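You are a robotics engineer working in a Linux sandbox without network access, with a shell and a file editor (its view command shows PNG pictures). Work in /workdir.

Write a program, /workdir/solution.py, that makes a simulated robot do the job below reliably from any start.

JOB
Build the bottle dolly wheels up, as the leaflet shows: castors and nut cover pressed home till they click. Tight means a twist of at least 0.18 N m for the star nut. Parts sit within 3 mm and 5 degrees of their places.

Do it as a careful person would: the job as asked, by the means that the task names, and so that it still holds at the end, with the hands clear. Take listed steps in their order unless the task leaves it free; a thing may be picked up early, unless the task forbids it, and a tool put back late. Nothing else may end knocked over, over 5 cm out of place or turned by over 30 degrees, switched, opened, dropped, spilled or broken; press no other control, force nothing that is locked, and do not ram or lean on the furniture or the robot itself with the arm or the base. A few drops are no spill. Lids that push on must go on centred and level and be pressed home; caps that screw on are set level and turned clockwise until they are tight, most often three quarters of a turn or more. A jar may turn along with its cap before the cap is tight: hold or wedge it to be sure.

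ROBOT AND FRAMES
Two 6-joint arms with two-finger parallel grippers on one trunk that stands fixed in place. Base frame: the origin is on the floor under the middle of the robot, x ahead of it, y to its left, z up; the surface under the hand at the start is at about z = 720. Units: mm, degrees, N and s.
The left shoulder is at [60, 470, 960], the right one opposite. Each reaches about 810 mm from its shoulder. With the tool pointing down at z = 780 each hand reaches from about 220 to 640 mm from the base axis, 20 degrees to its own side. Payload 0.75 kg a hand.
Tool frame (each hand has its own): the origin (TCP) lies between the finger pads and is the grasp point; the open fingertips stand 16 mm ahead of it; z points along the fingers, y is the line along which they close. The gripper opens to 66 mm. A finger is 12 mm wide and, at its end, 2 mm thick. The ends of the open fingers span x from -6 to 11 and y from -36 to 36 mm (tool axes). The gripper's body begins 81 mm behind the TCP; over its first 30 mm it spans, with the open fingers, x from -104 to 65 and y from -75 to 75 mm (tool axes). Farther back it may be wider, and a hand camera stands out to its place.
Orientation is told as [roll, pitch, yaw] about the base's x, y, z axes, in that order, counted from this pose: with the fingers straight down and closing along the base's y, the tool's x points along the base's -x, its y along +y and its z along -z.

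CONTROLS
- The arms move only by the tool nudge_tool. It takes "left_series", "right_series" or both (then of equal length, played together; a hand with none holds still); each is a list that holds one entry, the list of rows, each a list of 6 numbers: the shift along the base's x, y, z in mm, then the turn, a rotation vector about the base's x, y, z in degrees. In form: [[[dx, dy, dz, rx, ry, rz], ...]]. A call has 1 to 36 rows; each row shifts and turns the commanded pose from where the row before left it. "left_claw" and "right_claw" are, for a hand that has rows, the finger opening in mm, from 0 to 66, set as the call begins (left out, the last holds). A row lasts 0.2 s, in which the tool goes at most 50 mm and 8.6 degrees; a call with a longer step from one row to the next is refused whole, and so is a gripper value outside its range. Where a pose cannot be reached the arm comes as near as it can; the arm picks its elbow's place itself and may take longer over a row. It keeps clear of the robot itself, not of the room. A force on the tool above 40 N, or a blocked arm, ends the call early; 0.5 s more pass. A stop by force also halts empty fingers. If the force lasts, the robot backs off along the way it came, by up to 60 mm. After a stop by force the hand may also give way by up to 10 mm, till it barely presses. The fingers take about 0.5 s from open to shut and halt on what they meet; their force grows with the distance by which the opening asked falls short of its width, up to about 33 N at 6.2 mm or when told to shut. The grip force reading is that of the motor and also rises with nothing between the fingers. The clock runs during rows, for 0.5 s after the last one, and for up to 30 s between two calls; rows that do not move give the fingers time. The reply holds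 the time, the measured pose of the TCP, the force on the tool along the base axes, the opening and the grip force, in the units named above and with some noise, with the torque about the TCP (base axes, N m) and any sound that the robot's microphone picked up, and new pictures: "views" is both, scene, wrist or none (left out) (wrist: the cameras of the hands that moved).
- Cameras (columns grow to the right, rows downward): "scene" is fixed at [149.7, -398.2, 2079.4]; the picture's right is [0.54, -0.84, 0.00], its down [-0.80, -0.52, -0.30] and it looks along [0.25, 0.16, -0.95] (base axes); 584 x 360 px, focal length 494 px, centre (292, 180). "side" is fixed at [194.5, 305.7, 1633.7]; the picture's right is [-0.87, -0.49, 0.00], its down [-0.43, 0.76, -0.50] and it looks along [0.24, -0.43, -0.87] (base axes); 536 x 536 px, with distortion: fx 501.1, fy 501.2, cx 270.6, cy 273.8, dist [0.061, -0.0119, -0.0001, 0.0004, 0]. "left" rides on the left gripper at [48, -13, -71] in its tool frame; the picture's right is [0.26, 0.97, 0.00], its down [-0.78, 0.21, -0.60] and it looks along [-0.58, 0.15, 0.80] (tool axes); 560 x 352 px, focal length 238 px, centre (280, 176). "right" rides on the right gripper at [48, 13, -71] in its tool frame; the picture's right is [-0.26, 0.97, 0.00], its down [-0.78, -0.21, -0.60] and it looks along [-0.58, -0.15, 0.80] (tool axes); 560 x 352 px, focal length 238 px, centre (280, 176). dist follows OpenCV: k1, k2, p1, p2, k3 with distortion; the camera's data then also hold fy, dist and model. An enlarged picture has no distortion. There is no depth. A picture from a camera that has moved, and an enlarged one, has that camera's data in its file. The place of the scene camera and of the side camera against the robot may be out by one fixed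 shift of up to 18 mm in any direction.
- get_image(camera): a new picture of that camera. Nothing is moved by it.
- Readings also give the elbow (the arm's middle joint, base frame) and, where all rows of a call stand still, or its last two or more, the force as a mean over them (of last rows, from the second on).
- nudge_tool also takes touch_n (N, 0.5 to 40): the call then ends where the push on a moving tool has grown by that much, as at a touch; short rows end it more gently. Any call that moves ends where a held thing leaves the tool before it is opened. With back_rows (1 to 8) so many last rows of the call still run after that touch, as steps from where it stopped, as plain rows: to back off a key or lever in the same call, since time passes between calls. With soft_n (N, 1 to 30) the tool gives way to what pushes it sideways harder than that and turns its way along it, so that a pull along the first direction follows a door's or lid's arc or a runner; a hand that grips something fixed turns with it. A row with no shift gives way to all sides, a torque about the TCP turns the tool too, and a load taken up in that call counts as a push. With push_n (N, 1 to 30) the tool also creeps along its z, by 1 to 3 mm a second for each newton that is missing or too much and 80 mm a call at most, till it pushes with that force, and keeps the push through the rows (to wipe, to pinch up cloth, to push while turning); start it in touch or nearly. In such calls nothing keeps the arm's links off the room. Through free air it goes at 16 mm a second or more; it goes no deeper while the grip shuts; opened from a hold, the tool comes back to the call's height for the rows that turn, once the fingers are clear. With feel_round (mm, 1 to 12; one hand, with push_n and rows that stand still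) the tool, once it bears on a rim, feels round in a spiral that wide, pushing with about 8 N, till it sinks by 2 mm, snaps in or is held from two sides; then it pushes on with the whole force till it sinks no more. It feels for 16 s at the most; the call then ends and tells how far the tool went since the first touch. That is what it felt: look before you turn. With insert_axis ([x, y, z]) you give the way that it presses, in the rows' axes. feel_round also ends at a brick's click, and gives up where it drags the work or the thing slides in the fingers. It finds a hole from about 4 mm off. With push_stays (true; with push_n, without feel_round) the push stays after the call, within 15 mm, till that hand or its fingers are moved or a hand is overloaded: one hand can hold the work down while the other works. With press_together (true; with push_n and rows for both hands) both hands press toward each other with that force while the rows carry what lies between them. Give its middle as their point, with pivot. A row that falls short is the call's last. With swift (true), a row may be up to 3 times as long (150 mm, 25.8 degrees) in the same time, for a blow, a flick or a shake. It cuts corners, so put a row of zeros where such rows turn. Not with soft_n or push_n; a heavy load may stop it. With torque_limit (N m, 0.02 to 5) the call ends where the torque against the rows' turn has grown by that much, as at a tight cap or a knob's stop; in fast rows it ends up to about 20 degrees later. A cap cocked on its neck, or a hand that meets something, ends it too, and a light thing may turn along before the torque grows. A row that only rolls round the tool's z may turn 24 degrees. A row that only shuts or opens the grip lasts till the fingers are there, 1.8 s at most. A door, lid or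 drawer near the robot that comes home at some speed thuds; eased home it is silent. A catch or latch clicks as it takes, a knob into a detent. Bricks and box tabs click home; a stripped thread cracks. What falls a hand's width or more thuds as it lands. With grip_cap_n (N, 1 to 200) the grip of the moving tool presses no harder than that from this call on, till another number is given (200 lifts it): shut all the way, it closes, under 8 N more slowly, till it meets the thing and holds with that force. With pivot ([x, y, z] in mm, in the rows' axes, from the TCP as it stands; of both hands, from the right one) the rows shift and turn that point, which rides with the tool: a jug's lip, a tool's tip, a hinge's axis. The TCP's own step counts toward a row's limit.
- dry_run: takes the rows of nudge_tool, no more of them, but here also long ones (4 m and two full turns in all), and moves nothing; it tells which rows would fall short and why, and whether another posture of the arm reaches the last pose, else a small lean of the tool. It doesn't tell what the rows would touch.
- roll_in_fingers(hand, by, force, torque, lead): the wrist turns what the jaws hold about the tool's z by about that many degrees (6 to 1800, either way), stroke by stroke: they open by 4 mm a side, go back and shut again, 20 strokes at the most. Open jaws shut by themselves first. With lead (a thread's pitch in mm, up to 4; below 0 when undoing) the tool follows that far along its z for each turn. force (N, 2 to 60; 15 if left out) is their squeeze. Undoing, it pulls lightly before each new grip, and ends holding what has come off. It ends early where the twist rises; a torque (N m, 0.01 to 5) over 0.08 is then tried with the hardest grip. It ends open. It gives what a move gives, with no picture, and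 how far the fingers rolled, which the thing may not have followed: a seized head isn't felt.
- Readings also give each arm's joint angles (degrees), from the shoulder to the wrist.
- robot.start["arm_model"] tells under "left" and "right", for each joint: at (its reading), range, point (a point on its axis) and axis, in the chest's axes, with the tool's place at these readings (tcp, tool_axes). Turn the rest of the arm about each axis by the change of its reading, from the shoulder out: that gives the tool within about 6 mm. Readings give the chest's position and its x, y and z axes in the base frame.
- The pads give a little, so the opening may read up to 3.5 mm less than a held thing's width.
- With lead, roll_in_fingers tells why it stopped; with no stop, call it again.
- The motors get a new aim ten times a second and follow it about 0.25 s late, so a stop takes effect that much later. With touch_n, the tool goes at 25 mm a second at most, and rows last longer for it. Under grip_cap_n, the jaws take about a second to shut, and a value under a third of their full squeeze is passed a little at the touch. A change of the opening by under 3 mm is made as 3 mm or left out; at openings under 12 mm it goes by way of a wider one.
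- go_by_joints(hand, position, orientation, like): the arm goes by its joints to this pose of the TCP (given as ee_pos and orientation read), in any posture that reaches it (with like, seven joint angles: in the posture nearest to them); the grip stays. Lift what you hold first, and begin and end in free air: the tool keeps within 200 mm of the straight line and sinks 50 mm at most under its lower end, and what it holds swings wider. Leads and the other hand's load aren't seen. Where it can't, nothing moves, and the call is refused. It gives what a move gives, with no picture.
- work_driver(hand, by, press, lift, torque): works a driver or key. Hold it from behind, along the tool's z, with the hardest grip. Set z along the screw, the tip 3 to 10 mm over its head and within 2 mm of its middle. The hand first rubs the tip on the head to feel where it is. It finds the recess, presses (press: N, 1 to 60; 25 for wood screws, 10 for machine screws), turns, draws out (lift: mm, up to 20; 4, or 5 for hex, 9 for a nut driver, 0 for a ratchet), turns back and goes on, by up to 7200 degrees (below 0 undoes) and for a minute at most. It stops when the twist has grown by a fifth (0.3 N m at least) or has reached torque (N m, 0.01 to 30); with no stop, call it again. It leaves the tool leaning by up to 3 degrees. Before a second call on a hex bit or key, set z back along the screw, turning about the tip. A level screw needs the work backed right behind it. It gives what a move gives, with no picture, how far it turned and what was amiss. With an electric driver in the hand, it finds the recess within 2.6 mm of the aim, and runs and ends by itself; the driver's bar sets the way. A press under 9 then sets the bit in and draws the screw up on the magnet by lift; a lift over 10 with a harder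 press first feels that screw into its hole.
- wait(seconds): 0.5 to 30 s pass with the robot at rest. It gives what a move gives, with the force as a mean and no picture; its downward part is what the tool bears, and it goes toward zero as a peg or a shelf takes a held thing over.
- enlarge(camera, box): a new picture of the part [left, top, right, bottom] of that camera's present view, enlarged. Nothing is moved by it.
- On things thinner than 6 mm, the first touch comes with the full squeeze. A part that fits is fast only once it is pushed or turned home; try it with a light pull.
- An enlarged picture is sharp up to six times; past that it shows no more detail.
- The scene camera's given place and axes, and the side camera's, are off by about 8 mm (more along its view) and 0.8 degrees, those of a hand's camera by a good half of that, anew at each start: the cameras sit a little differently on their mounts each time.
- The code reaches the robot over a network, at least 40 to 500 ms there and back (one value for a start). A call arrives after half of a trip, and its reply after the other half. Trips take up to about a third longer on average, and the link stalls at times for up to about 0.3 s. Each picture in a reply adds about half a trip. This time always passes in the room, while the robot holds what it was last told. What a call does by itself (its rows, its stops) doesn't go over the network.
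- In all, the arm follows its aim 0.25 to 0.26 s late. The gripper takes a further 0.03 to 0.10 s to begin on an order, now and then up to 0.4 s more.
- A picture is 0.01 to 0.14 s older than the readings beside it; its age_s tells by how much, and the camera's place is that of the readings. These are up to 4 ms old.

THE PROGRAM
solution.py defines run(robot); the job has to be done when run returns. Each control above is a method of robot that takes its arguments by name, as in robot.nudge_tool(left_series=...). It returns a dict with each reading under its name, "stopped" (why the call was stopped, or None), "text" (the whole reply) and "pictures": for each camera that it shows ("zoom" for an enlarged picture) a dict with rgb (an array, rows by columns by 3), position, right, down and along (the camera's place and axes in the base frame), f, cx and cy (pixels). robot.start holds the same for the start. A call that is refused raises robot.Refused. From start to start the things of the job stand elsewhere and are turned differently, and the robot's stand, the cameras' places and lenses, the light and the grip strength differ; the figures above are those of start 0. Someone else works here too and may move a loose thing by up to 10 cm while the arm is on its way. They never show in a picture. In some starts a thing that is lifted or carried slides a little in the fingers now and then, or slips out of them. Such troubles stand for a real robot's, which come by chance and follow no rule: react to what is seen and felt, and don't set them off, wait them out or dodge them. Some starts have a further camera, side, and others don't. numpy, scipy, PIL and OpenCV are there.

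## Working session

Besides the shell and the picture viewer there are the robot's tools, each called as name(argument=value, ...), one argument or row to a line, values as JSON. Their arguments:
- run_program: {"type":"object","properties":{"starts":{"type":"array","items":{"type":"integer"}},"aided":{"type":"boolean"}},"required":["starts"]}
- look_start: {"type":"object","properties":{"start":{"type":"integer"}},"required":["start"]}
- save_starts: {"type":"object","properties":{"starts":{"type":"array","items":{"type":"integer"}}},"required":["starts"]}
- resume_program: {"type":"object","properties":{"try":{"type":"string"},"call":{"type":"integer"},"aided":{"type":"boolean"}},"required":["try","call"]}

Start 0 reads:
t: 0.0
left_ee_pos: [285.8, 45.6, 1050.9]
left_orientation: [1.1, 0.6, -0.2]
left_wrist_force: [0.0, 0.0, 0.5]
left_moment: [-0.01, 0.0, 0.02]
left_grip_width: 66.0
left_gripper_force: 0.1
left_joint angles: [62.0, 27.1, 0.0, 53.2, 0.1, 101.0, 61.8]
left_elbow: [149.0, 303.1, 1199.9]
right_ee_pos: [403.8, -330.0, 993.1]
right_orientation: [-0.3, 1.1, 0.1]
right_wrist_force: [-0.2, 1.0, -0.5]
right_moment: [-0.02, -0.01, 0.01]
right_grip_width: 66.0
right_gripper_force: 0.1
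right_joint angles: [22.1, 4.3, 0.0, 97.7, 0.1, 79.2, 21.9]
right_elbow: [136.0, -438.9, 1254.9]
chest position: [-0.2, 0.0, 960.0]
chest axes: [[1.0, -0.0002, 0.0], [0.0002, 1.0, 0.0], [0.0, 0.0, 1.0]]
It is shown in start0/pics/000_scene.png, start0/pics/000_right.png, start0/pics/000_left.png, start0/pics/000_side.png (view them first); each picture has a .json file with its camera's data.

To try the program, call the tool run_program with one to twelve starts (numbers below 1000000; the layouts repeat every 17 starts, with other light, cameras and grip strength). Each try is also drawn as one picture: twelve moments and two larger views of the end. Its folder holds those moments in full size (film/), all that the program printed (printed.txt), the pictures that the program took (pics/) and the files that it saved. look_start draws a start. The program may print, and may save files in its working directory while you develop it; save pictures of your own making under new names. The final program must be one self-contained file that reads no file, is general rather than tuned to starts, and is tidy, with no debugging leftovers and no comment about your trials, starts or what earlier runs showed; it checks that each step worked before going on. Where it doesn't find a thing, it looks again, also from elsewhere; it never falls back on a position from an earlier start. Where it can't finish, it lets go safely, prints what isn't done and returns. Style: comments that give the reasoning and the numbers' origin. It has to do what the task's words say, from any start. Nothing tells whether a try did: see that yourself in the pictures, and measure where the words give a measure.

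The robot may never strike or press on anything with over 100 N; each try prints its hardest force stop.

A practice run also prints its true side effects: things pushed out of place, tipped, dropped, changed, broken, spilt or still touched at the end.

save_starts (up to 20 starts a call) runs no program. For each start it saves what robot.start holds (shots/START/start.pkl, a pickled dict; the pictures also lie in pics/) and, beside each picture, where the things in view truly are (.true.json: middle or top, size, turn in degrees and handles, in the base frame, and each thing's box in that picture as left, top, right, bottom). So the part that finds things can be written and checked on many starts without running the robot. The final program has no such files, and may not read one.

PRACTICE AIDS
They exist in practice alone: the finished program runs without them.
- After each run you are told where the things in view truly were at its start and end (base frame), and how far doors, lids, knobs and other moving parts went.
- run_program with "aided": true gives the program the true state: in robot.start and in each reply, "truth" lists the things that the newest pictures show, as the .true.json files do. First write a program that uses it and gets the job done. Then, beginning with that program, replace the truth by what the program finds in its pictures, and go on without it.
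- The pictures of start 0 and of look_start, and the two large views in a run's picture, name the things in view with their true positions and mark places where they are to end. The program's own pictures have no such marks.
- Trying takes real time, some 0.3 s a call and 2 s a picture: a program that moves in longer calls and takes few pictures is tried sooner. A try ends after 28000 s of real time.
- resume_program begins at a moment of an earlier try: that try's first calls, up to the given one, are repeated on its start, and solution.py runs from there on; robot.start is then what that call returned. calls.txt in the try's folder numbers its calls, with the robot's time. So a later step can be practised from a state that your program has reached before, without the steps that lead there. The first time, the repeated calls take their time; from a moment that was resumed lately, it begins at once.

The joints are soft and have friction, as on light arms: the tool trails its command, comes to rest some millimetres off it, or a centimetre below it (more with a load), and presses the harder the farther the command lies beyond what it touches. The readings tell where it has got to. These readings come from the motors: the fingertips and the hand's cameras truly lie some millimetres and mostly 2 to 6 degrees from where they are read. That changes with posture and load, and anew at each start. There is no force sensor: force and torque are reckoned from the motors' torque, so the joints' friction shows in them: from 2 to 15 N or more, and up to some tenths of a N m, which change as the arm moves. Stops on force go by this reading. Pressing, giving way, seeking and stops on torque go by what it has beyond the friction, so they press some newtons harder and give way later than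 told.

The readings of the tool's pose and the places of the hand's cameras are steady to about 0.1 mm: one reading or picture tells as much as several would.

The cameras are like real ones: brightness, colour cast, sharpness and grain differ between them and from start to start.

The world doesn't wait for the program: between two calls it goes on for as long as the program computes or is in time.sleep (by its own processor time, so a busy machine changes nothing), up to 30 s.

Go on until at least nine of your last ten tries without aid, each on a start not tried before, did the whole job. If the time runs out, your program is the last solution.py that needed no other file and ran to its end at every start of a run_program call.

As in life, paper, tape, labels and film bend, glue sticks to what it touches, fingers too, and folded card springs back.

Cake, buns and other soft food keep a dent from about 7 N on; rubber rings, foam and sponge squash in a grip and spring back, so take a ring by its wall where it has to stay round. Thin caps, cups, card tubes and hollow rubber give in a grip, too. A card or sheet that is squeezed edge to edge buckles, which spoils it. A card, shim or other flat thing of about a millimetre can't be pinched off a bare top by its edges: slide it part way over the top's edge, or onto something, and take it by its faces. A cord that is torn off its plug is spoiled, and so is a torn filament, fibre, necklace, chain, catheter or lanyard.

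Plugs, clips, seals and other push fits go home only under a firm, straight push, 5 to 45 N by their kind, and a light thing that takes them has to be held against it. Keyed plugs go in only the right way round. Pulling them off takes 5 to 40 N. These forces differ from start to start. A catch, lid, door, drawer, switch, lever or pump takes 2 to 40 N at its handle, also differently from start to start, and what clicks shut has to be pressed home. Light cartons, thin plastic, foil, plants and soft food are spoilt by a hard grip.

```bash
cd /workdir; ls -laR . | head -50; for f in start0/pics/*.json; do echo $f; cat $f; echo; done; nproc; free -g; python3 -V
```

```text
.:
total 16
drwxr-xr-x  4 agent agent 4096 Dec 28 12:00 .
drwxr-xr-x 22 root  root  4096 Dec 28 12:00 ..
drwxr-xr-x  2 agent agent 4096 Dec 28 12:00 pics
drwxr-xr-x  3 agent agent 4096 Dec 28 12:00 start0

./pics:
total 8
drwxr-xr-x 2 agent agent 4096 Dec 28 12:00 .
drwxr-xr-x 4 agent agent 4096 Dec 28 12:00 ..

./start0:
total 12
drwxr-xr-x 3 agent agent 4096 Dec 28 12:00 .
drwxr-xr-x 4 agent agent 4096 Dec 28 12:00 ..
drwxr-xr-x 2 agent agent 4096 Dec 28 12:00 pics

./start0/pics:
total 1504
drwxr-xr-x 2 agent agent   4096 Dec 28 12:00 .
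drwxr-xr-x 3 agent agent   4096 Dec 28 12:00 ..
-rw-r--r-- 1 agent agent    195 Jan  1  1970 000_left.json
-rw-r--r-- 1 agent agent 310152 Jan  1  1970 000_left.png
-rw-r--r-- 1 agent agent    197 Jan  1  1970 000_right.json
-rw-r--r-- 1 agent agent 305495 Jan  1  1970 000_right.png
-rw-r--r-- 1 agent agent    194 Jan  1  1970 000_scene.json
-rw-r--r-- 1 agent agent 404853 Jan  1  1970 000_scene.png
-rw-r--r-- 1 agent agent    273 Jan  1  1970 000_side.json
-rw-r--r-- 1 agent agent 488573 Jan  1  1970 000_side.png
start0/pics/000_left.json
{"position": [238.4, 31.5, 1122.3], "right": [-0.2531, 0.9672, 0.0222], "down": [0.7827, 0.1912, 0.5923], "along": [0.5686, 0.1673, -0.8054], "f": 238.2, "cx": 280.0, "cy": 176.0, "age_s": 0.044}
start0/pics/000_right.json
{"position": [357.6, -316.3, 1064.8], "right": [0.2538, 0.9672, -0.0092], "down": [0.7872, -0.201, 0.5829], "along": [0.562, -0.1552, -0.8125], "f": 238.2, "cx": 280.0, "cy": 176.0, "age_s": 0.033}
start0/pics/000_scene.json
{"position": [149.7, -398.2, 2079.4], "right": [0.5429, -0.8398, 0.0], "down": [-0.8008, -0.5178, -0.301], "along": [0.2528, 0.1634, -0.9536], "f": 494.5, "cx": 292.0, "cy": 180.0, "age_s": 0.1}
start0/pics/000_side.json
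{"position": [194.5, 305.7, 1633.7], "right": [-0.8711, -0.4911, 0.0], "down": [-0.4264, 0.7564, -0.496], "along": [0.2436, -0.4321, -0.8683], "f": 501.1, "cx": 270.6, "cy": 273.8, "fy": 501.2, "dist": [0.061, -0.0119, -0.0001, 0.0004, 0], "model": "radial", "age_s": 0.09}
2
               total        used        free      shared  buff/cache   available
Mem:               3           0           3           0           0           3
Swap:              0           0           0
Python 3.13.15
```

View /workdir/start0/pics/000_scene.png

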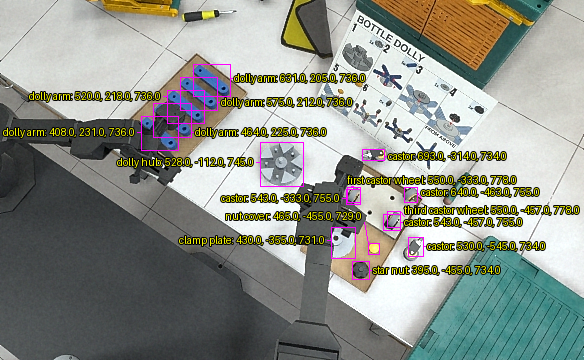

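View /workdir/start0/pics/000_side.png

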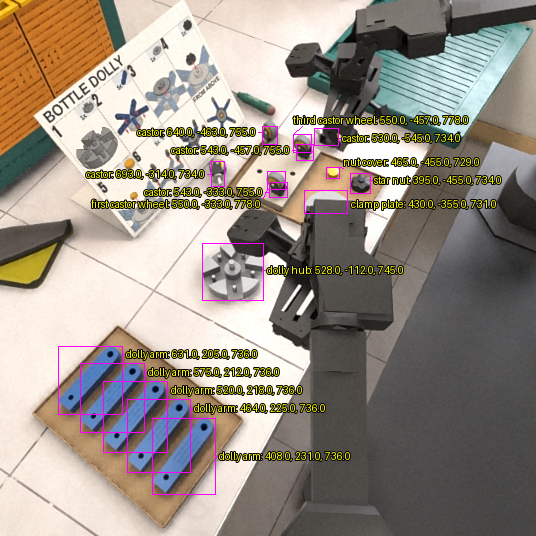

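View /workdir/start0/pics/000_left.png

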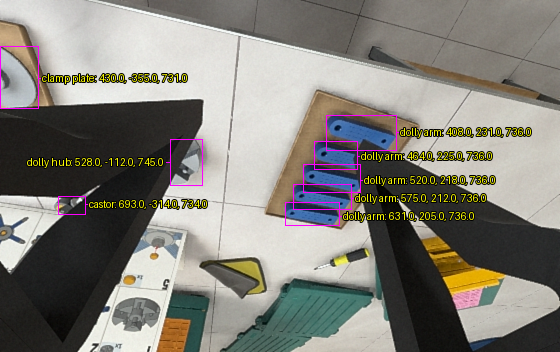

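View /workdir/start0/pics/000_right.png

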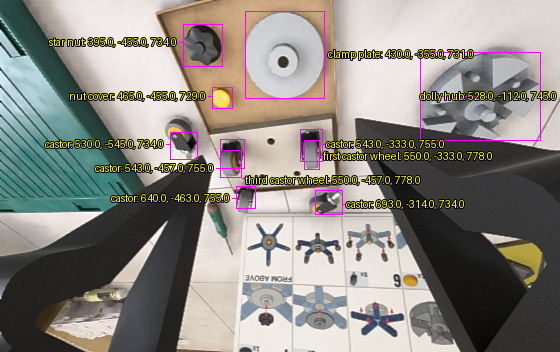

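save_starts(
  starts=[0,1,2,3,4,5,6,7,8,9,10,11,12,13,14,15,16],
)

```text
shots/0: start.pkl, pics/000_scene.true.json, pics/000_right.true.json, pics/000_left.true.json, pics/000_side.true.json
shots/1: start.pkl, pics/000_scene.true.json, pics/000_right.true.json, pics/000_left.true.json, pics/000_side.true.json
shots/2: start.pkl, pics/000_scene.true.json, pics/000_right.true.json, pics/000_left.true.json, pics/000_side.true.json
shots/3: start.pkl, pics/000_scene.true.json, pics/000_right.true.json, pics/000_left.true.json, pics/000_side.true.json
shots/4: start.pkl, pics/000_scene.true.json, pics/000_right.true.json, pics/000_left.true.json, pics/000_side.true.json
shots/5: start.pkl, pics/000_scene.true.json, pics/000_right.true.json, pics/000_left.true.json, pics/000_side.true.json
shots/6: start.pkl, pics/000_scene.true.json, pics/000_right.true.json, pics/000_left.true.json, pics/000_side.true.json
shots/7: start.pkl, pics/000_scene.true.json, pics/000_right.true.json, pics/000_left.true.json, pics/000_side.true.json
shots/8: start.pkl, pics/000_scene.true.json, pics/000_right.true.json, pics/000_left.true.json, pics/000_side.true.json
shots/9: start.pkl, pics/000_scene.true.json, pics/000_right.true.json, pics/000_left.true.json, pics/000_side.true.json
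shots/10: start.pkl, pics/000_scene.true.json, pics/000_right.true.json, pics/000_left.true.json, pics/000_side.true.json
shots/11: start.pkl, pics/000_scene.true.json, pics/000_right.true.json, pics/000_left.true.json, pics/000_side.true.json
shots/12: start.pkl, pics/000_scene.true.json, pics/000_right.true.json, pics/000_left.true.json, pics/000_side.true.json
shots/13: start.pkl, pics/000_scene.true.json, pics/000_right.true.json, pics/000_left.true.json, pics/000_side.true.json
shots/14: start.pkl, pics/000_scene.true.json, pics/000_right.true.json, pics/000_left.true.json, pics/000_side.true.json
shots/15: start.pkl, pics/000_scene.true.json, pics/000_right.true.json, pics/000_left.true.json, pics/000_side.true.json
shots/16: start.pkl, pics/000_scene.true.json, pics/000_right.true.json, pics/000_left.true.json, pics/000_side.true.json
```

```bash
cd /workdir; cat > solution.py <<'EOF'
import numpy as np
def run(robot):
    s = robot.start
    for k,v in s.items():
        if k!='pictures': print(k, v)
    r = robot.enlarge(camera='scene', box=[320,10,500,170])
    print(r['text'])
    r = robot.enlarge(camera='side', box=[30,0,250,230])
    r = robot.enlarge(camera='side', box=[30,60,140,170])
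    r = robot.enlarge(camera='side', box=[110,0,220,110])
    r = robot.enlarge(camera='side', box=[80,130,190,240])
    r = robot.enlarge(camera='side', box=[150,70,260,180])
    r = robot.enlarge(camera='right', box=[230,205,450,352])
    r = robot.enlarge(camera='right', box=[410,30,560,160])
    r = robot.enlarge(camera='right', box=[150,0,350,130])
    r = robot.enlarge(camera='right', box=[150,100,350,230])
    r = robot.enlarge(camera='side', box=[190,230,280,320])
    print({k:(v if k!='rgb' else v.shape) for k,v in r['pictures']['zoom'].items()})
EOF
```

```text
(no output)
```

run_program(
  starts=[0],
  aided=true,
)

```text
start 0: the program ran to its end; ended at 4 s after 11 calls; force stops 0; side effects: none; picture: runs/002_start0/film.png
truly, at the start (base frame, mm): dolly hub middle [528.0, -112.0, 745.0], turned -108.0 degrees; dolly arm middle [408.0, 231.0, 736.0], turned -97.0 degrees; dolly arm middle [464.0, 225.0, 736.0], turned -97.0 degrees; dolly arm middle [520.0, 218.0, 736.0], turned -97.0 degrees; dolly arm middle [575.0, 212.0, 736.0], turned -97.0 degrees; dolly arm middle [631.0, 205.0, 736.0], turned -97.0 degrees; clamp plate middle [430.0, -355.0, 731.0], turned -90.0 degrees; star nut middle [395.0, -455.0, 734.0], turned -90.0 degrees; nut cover middle [465.0, -455.0, 729.0], turned -90.0 degrees; castor middle [543.0, -333.0, 755.0], turned 0.0 degrees; castor middle [530.0, -545.0, 734.0], turned -107.0 degrees; castor middle [543.0, -457.0, 755.0], turned 0.0 degrees; castor middle [693.0, -314.0, 734.0], turned -131.0 degrees; castor middle [640.0, -463.0, 755.0], turned 155.0 degrees; first castor wheel middle [550.0, -333.0, 778.0], turned to -0.0 degrees (shut 0.0, open 360.0); third castor wheel middle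 [550.0, -457.0, 778.0], turned to 0.0 degrees (shut 0.0, open 360.0)
truly, at the end (base frame, mm): dolly hub middle [528.0, -112.0, 745.0], turned -108.0 degrees; dolly arm middle [408.0, 231.0, 736.0], turned -97.0 degrees; dolly arm middle [464.0, 225.0, 736.0], turned -97.0 degrees; dolly arm middle [520.0, 218.0, 736.0], turned -97.0 degrees; dolly arm middle [575.0, 212.0, 736.0], turned -97.0 degrees; dolly arm middle [631.0, 205.0, 736.0], turned -97.0 degrees; clamp plate middle [430.0, -355.0, 731.0], turned -90.0 degrees; star nut middle [395.0, -455.0, 734.0], turned -90.0 degrees; nut cover middle [465.0, -455.0, 729.0], turned -90.0 degrees; castor middle [543.0, -333.0, 755.0], turned 0.0 degrees; castor middle [530.0, -545.0, 734.0], turned -107.0 degrees; castor middle [543.0, -457.0, 755.0], turned 0.0 degrees; castor middle [693.0, -314.0, 734.0], turned -131.0 degrees; castor middle [640.0, -463.0, 755.0], turned 155.0 degrees; first castor wheel middle [550.0, -333.0, 778.0], turned to -0.0 degrees (shut 0.0, open 360.0); third castor wheel middle [550.0, -457.0, 778.0], turned to 0.0 degrees (shut 0.0, open 360.0)
truly, parts that move: first castor wheel turns from 0 (shut) to 360 (open) degrees: -0 at the start, -0 to -0 on the way, -0 at the end; third castor wheel turns from 0 (shut) to 360 (open) degrees: 0 at the start, 0 to 0 on the way, 0 at the end
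stor', 'centre': [543.0, -457.0, 755.0], 'size': [31.0, 28.0, 59.0], 'yaw': 0.0, 'tilt': 0, 'foot_top_z': [726.0, 785.0]}, {'name': 'castor', 'centre': [693.0, -314.0, 734.0], 'size': [31.0, 28.0, 59.0], 'yaw': -131.0, 'tilt': 90, 'foot_top_z': [720.0, 748.0]}, {'name': 'castor', 'centre': [640.0, -463.0, 755.0], 'size': [31.0, 28.0, 59.0], 'yaw': 155.0, 'tilt': 4, 'foot_top_z': [725.0, 786.0]}, {'name': 'first castor wheel', 'centre': [550.0, -333.0, 778.0], 'moves': 'turns', 'axis': [0.0, -1.0, 0.0], 'pivot': [550.0, -333.0, 778.0], 'now': -0.0, 'shut_open': [0.0, 360.0]}, {'name': 'third castor wheel', 'centre': [550.0, -457.0, 778.0], 'moves': 'turns', 'axis': [0.0, -1.0, 0.0], 'pivot': [550.0, -457.0, 778.0], 'now': 0.0, 'shut_open': [0.0, 360.0]}]
arm_model {'left': {'at': [61.99, 27.08, 0.0, 53.19, 0.05, 101.03, 61.79], 'range': [[-175.0, 175.0], [-104.0, 70.0], [0.0, 0.0], [2.0, 178.0], [-175.0, 175.0], [-105.0, 126.0], [-175.0, 175.0]], 'point': [[60.0, 470.0, -48.0], [60.0, 470.0, 0.0], [60.0, 470.0, 0.0], [149.0, 302.6, 240.0], [241.6, 128.6, 273.8], [287.9, 41.6, 290.8], [286.7, 43.6, 186.0]], 'axis': [[0.0, 0.0, -1.0], [0.8829, 0.4696, 0.0], [0.0, 0.0, 0.0], [0.8829, 0.4696, 0.0], [-0.4628, 0.8702, -0.1691], [0.883, 0.4694, -0.0009], [0.0114, -0.0195, 0.9997]], 'slides': [False, False, False, False, False, False, False], 'tcp': [285.7, 45.5, 91.1], 'tool_axes': [[-0.9999, 0.0028, 0.0106], [0.003, 0.9998, 0.0194], [-0.0106, 0.0194, -0.9998]]}, 'right': {'at': [22.09, 4.28, 0.0, 97.67, 0.14, 79.21, 21.91], 'range': [[-175.0, 175.0], [-104.0, 70.0], [0.0, 0.0], [2.0, 178.0], [-175.0, 175.0], [-105.0, 126.0], [-175.0, 175.0]], 'point': [[60.0, -470.0, -48.1], [60.0, -470.0, 0.0], [60.0, -470.0, 0.0], [135.8, -439.2, 294.7], [317.1, -365.7, 253.3], [407.7, -328.9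, 232.6], [405.7, -329.4, 127.9]], 'axis': [[0.0, 0.0, 1.0], [-0.3761, 0.9266, 0.0], [0.0, 0.0, 0.0], [-0.3761, 0.9266, 0.0], [0.9065, 0.368, -0.207], [-0.3757, 0.9268, 0.0024], [-0.0195, -0.0054, -0.9998]], 'slides': [False, False, False, False, False, False, False], 'tcp': [403.9, -329.9, 32.9], 'tool_axes': [[-0.9998, -0.002, 0.0187], [-0.0021, 1.0, -0.0053], [-0.0187, -0.0054, -0.9998]]}}
2.25 times; it has an f, cx and cy of its own
{'position': array([ 194.5,  305.7, 1633.7]), 'right': array([-0.8711, -0.4911,  0.    ]), 'down': array([-0.4264,  0.7564, -0.496 ]), 'along': array([ 0.2436, -0.4321, -0.8683]), 'f': 2985.8, 'cx': 479.7, 'cy': 260.7, 'age_s': 0.107, 'rgb': (536, 536, 3)}
```

```bash
cd /workdir; ls -R runs | head -80; cat runs/002_start0/printed.txt | cut -c1-6000; cat runs/002_start0/calls.txt; cat shots/0/pics/000_scene.true.json
```

```text
runs:
002_start0

runs/002_start0:
calls.txt
film
film.png
pics
printed.txt
solution.py

runs/002_start0/film:
00_0s.png
01_0s.png
02_0s.png
03_0s.png
04_0s.png
05_0s.png
06_4s.png
07_4s.png
08_4s.png
09_4s.png
10_4s.png
11_4s.png

runs/002_start0/pics:
000_left.json
000_left.png
000_right.json
000_right.png
000_scene.json
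000_scene.png
000_side.json
000_side.png
001_zoom.json
001_zoom.png
002_zoom.json
002_zoom.png
003_zoom.json
003_zoom.png
004_zoom.json
004_zoom.png
005_zoom.json
005_zoom.png
006_zoom.json
006_zoom.png
007_zoom.json
007_zoom.png
008_zoom.json
008_zoom.png
009_zoom.json
009_zoom.png
010_zoom.json
010_zoom.png
011_zoom.json
011_zoom.png
stopped None
text t: 0.0
left_ee_pos: [285.8, 45.6, 1050.9]
left_orientation: [1.1, 0.6, -0.2]
left_wrist_force: [0.0, 0.0, 0.5]
left_moment: [-0.01, 0.0, 0.02]
left_grip_width: 66.0
left_gripper_force: 0.1
left_joint angles: [62.0, 27.1, 0.0, 53.2, 0.1, 101.0, 61.8]
left_elbow: [149.0, 303.1, 1199.9]
right_ee_pos: [403.8, -330.0, 993.1]
right_orientation: [-0.3, 1.1, 0.1]
right_wrist_force: [-0.2, 1.0, -0.5]
right_moment: [-0.02, -0.01, 0.01]
right_grip_width: 66.0
right_gripper_force: 0.1
right_joint angles: [22.1, 4.3, 0.0, 97.7, 0.1, 79.2, 21.9]
right_elbow: [136.0, -438.9, 1254.9]
chest position: [-0.2, 0.0, 960.0]
chest axes: [[1.0, -0.0002, 0.0], [0.0002, 1.0, 0.0], [0.0, 0.0, 1.0]]
t 0.0
left_ee_pos [285.8, 45.6, 1050.9]
left_orientation [1.1, 0.6, -0.2]
left_wrist_force [0.0, 0.0, 0.5]
left_moment [-0.01, 0.0, 0.02]
left_grip_width 66.0
left_gripper_force 0.1
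left_joint angles [62.0, 27.1, 0.0, 53.2, 0.1, 101.0, 61.8]
left_elbow [149.0, 303.1, 1199.9]
right_ee_pos [403.8, -330.0, 993.1]
right_orientation [-0.3, 1.1, 0.1]
right_wrist_force [-0.2, 1.0, -0.5]
right_moment [-0.02, -0.01, 0.01]
right_grip_width 66.0
right_gripper_force 0.1
right_joint angles [22.1, 4.3, 0.0, 97.7, 0.1, 79.2, 21.9]
right_elbow [136.0, -438.9, 1254.9]
chest position [-0.2, 0.0, 960.0]
chest axes [[1.0, -0.0002, 0.0], [0.0002, 1.0, 0.0], [0.0, 0.0, 1.0]]
truth [{'name': 'dolly hub', 'centre': [528.0, -112.0, 745.0], 'size': [124.0, 124.0, 51.0], 'yaw': -108.0, 'tilt': 0, 'foot_top_z': [720.0, 771.0]}, {'name': 'dolly arm', 'centre': [408.0, 231.0, 736.0], 'size': [128.0, 30.0, 27.0], 'yaw': -97.0, 'tilt': 3, 'foot_top_z': [719.0, 752.0]}, {'name': 'dolly arm', 'centre': [464.0, 225.0, 736.0], 'size': [128.0, 30.0, 27.0], 'yaw': -97.0, 'tilt': 3, 'foot_top_z': [719.0, 752.0]}, {'name': 'dolly arm', 'centre': [520.0, 218.0, 736.0], 'size': [128.0, 30.0, 27.0], 'yaw': -97.0, 'tilt': 3, 'foot_top_z': [719.0, 752.0]}, {'name': 'dolly arm', 'centre': [575.0, 212.0, 736.0], 'size': [128.0, 30.0, 27.0], 'yaw': -97.0, 'tilt': 3, 'foot_top_z': [719.0, 752.0]}, {'name': 'dolly arm', 'centre': [631.0, 205.0, 736.0], 'size': [128.0, 30.0, 27.0], 'yaw': -97.0, 'tilt': 3, 'foot_top_z': [719.0, 752.0]}, {'name': 'clamp plate', 'centre': [430.0, -355.0, 731.0], 'size': [104.0, 104.0, 15.0], 'yaw': -90.0, 'tilt': 0, 'foot_top_z': [724.0, 739.0]}, {'name': 'star nut', 'centre': [395.0, -455.0, 734.0], 'size': [46.0, 46.0, 21.0], 'yaw': -90.0, 'tilt': 0, 'foot_top_z': [724.0, 745.0]}, {'name': 'nut cover', 'centre': [465.0, -455.0, 729.0], 'size': [28.0, 28.0, 11.0], 'yaw': -90.0, 'tilt': 0, 'foot_top_z': [724.0, 735.0]}, {'name': 'castor', 'centre': [543.0, -333.0, 755.0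], 'size': [31.0, 28.0, 59.0], 'yaw': 0.0, 'tilt': 0, 'foot_top_z': [726.0, 785.0]}, {'name': 'castor', 'centre': [530.0, -545.0, 734.0], 'size': [31.0, 28.0, 59.0], 'yaw': -107.0, 'tilt': 90, 'foot_top_z': [720.0, 748.0]}, {'name': 'castor', 'centre': [543.0, -457.0, 755.0], 'size': [31.0, 28.0, 59.0], 'yaw': 0.0, 'tilt': 0, 'foot_top_z': [726.0, 785.0]}, {'name': 'castor', 'centre': [693.0, -314.0, 734.0], 'size': [31.0, 28.0, 59.0], 'yaw': -131.0, 'tilt': 90, 'foot_top_z': [720.0, 748.0]}, {'name': 'castor', 'centre': [640.0, -463.0, 755.0], 'size': [31.0, 28.0, 59.0], 'yaw': 155.0, 'tilt': 4, 'foot_top_z': [725.0, 786.0]}, {'name': 'first castor wheel', 'centre': [550.0, -333.0, 778.0], 'moves': 'turns', 'axis': [0.0, -1.0, 0.0], 'pivot': [550.0, -333.0, 778.0], 'now': -0.0, 'shut_open': [0.0, 360.0]}, {'name': 'third castor wheel', 'centre': [550.0, -457.0, 778.0], 'moves': 'turns', 'axis': [0.0, -1.0, 0.0], 'pivot': [550.0, -457.0, 778.0], 'now': 0.0, 'shut_open': [0.0, 360.0]}]
arm_model {'left': {'at': [61.99, 27.08, 0.0, 53.19, 0.05, 101.03, 61.79], 'range': [[-175.0, 175.0], [-104.0, 70.0], [0.0, 0.0], [2.0, 178.0], [-175.0, 175.0], [-105.0, 126.0], [-175.0, 175.0]], 'point': [[60.0, 470.0, -48.0], [60.0, 470.0, 0.0], [60.0, 470.0, 0.0], [149.0, 302.6, 240.0], [241.6, 128.6, 273.8], [287.9, 41.6, 290.8], [286.7, 43.6, 186.0]], 'axis': [[0.0, 0.0, -1.0], [0.8829, 0.4696, 0.0], [0.0, 0.0, 0.0], [0.8829, 0.4696, 0.0], [-0.4628, 0.8702, -0.1691], [0.883, 0.4694, -0.0009], [0.0114, -0.0195, 0.9997]], 'slides': [False, False, False, False, False, False, False], 'tcp': [285.7, 45.5, 91.1], 'tool_axes': [[-0.9999, 0.0028, 0.0106], [0.003, 0.9998, 0.0194], [-0.0106, 0.0194, -0.9998]]}, 'right': {'at': [22.09, 4.28, 0.0, 97.67, 0.14, 79.21, 21.91], 'range': [[-175.0, 175.0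], [-104.0, 70.0], [0.0, 0.0], [2.0, 178.0], [-175.0, 175.0], [-105.0, 126.0], [-175.0, 175.0]], 'point': [[60.0, -470.0, -48.1], [60.0, -470.0, 0.0], [60.0, -470.0, 0.0], [135.8, -439.2, 294.7], [317.1, -365.7, 253.3], [407.7, -328.9, 232.6], [405.7, -329.4, 127.9]], 'axis': [[0.0, 0.0, 1.0], [-0.3761, 0.9266, 0.0], [0.0, 0.0, 0.0], [-0.3761, 0.9266, 0.0], [0.9065, 0.368, -0.207], [-0.3757, 0.9268, 0.0024], [-0.0195, -0.0054, -0.9998]], 'slides': [False, False, False, False, False, False, False], 'tcp': [403.9, -329.9, 32.9], 'tool_axes': [[-0.9998, -0.002, 0.0187], [-0.0021, 1.0, -0.0053], [-0.0187, -0.0054, -0.9998]]}}
2.25 times; it has an f, cx and cy of its own
{'position': array([ 194.5,  305.7, 1633.7]), 'right': array([-0.8711, -0.4911,  0.    ]), 'down': array([-0.4264,  0.7564, -0.496 ]), 'along': array([ 0.2436, -0.4321, -0.8683]), 'f': 2985.8, 'cx': 479.7, 'cy': 260.7, 'age_s': 0.107, 'rgb': (536, 536, 3)}
1 0.1 s enlarge
2 0.5 s enlarge
3 0.9 s enlarge
4 1.3 s enlarge
5 1.7 s enlarge
6 2.1 s enlarge
7 2.4 s enlarge
8 2.8 s enlarge
9 3.2 s enlarge
10 3.5 s enlarge
11 3.9 s enlarge
{"time_s": 0.0, "things": [{"name": "dolly hub", "centre": [528.0, -112.0, 745.0], "size": [124.0, 124.0, 51.0], "yaw": -108.0, "tilt": 0, "foot_top_z": [720.0, 771.0], "box": [260, 142, 303, 186]}, {"name": "dolly arm", "centre": [408.0, 231.0, 736.0], "size": [128.0, 30.0, 27.0], "yaw": -97.0, "tilt": 3, "foot_top_z": [719.0, 752.0], "box": [141, 116, 178, 150]}, {"name": "dolly arm", "centre": [464.0, 225.0, 736.0], "size": [128.0, 30.0, 27.0], "yaw": -97.0, "tilt": 3, "foot_top_z": [719.0, 752.0], "box": [153, 103, 191, 137]}, {"name": "dolly arm", "centre": [520.0, 218.0, 736.0], "size": [128.0, 30.0, 27.0], "yaw": -97.0, "tilt": 3, "foot_top_z": [719.0, 752.0], "box": [167, 90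, 204, 123]}, {"name": "dolly arm", "centre": [575.0, 212.0, 736.0], "size": [128.0, 30.0, 27.0], "yaw": -97.0, "tilt": 3, "foot_top_z": [719.0, 752.0], "box": [180, 77, 217, 110]}, {"name": "dolly arm", "centre": [631.0, 205.0, 736.0], "size": [128.0, 30.0, 27.0], "yaw": -97.0, "tilt": 3, "foot_top_z": [719.0, 752.0], "box": [193, 64, 230, 96]}, {"name": "clamp plate", "centre": [430.0, -355.0, 731.0], "size": [104.0, 104.0, 15.0], "yaw": -90.0, "tilt": 0, "foot_top_z": [724.0, 739.0], "box": [331, 227, 355, 258]}, {"name": "star nut", "centre": [395.0, -455.0, 734.0], "size": [46.0, 46.0, 21.0], "yaw": -90.0, "tilt": 0, "foot_top_z": [724.0, 745.0], "box": [352, 261, 369, 279]}, {"name": "nut cover", "centre": [465.0, -455.0, 729.0], "size": [28.0, 28.0, 11.0], "yaw": -90.0, "tilt": 0, "foot_top_z": [724.0, 735.0], "box": [368, 243, 379, 254]}, {"name": "castor", "centre": [543.0, -333.0, 755.0], "size": [31.0, 28.0, 59.0], "yaw": 0.0, "tilt": 0, "foot_top_z": [726.0, 785.0], "box": [346, 189, 360, 204]}, {"name": "castor", "centre": [530.0, -545.0, 734.0], "size": [31.0, 28.0, 59.0], "yaw": -107.0, "tilt": 90, "foot_top_z": [720.0, 748.0], "box": [408, 237, 423, 256]}, {"name": "castor", "centre": [543.0, -457.0, 755.0], "size": [31.0, 28.0, 59.0], "yaw": 0.0, "tilt": 0, "foot_top_z": [726.0, 785.0], "box": [383, 214, 400, 230]}, {"name": "castor", "centre": [693.0, -314.0, 734.0], "size": [31.0, 28.0, 59.0], "yaw": -131.0, "tilt": 90, "foot_top_z": [720.0, 748.0], "box": [362, 149, 384, 160]}, {"name": "castor", "centre": [640.0, -463.0, 755.0], "size": [31.0, 28.0, 59.0], "yaw": 155.0, "tilt": 4, "foot_top_z": [725.0, 786.0], "box": [404, 187, 417, 202]}, {"name": "first castor wheel", "centre": [550.0, -333.0, 778.0], "moves": "turns", "axis": [0.0, -1.0, 0.0], "pivot":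 [550.0, -333.0, 778.0], "now": -0.0, "shut_open": [0.0, 360.0], "box": [347, 187, 360, 202]}, {"name": "third castor wheel", "centre": [550.0, -457.0, 778.0], "moves": "turns", "axis": [0.0, -1.0, 0.0], "pivot": [550.0, -457.0, 778.0], "now": 0.0, "shut_open": [0.0, 360.0], "box": [387, 211, 400, 227]}]}
```

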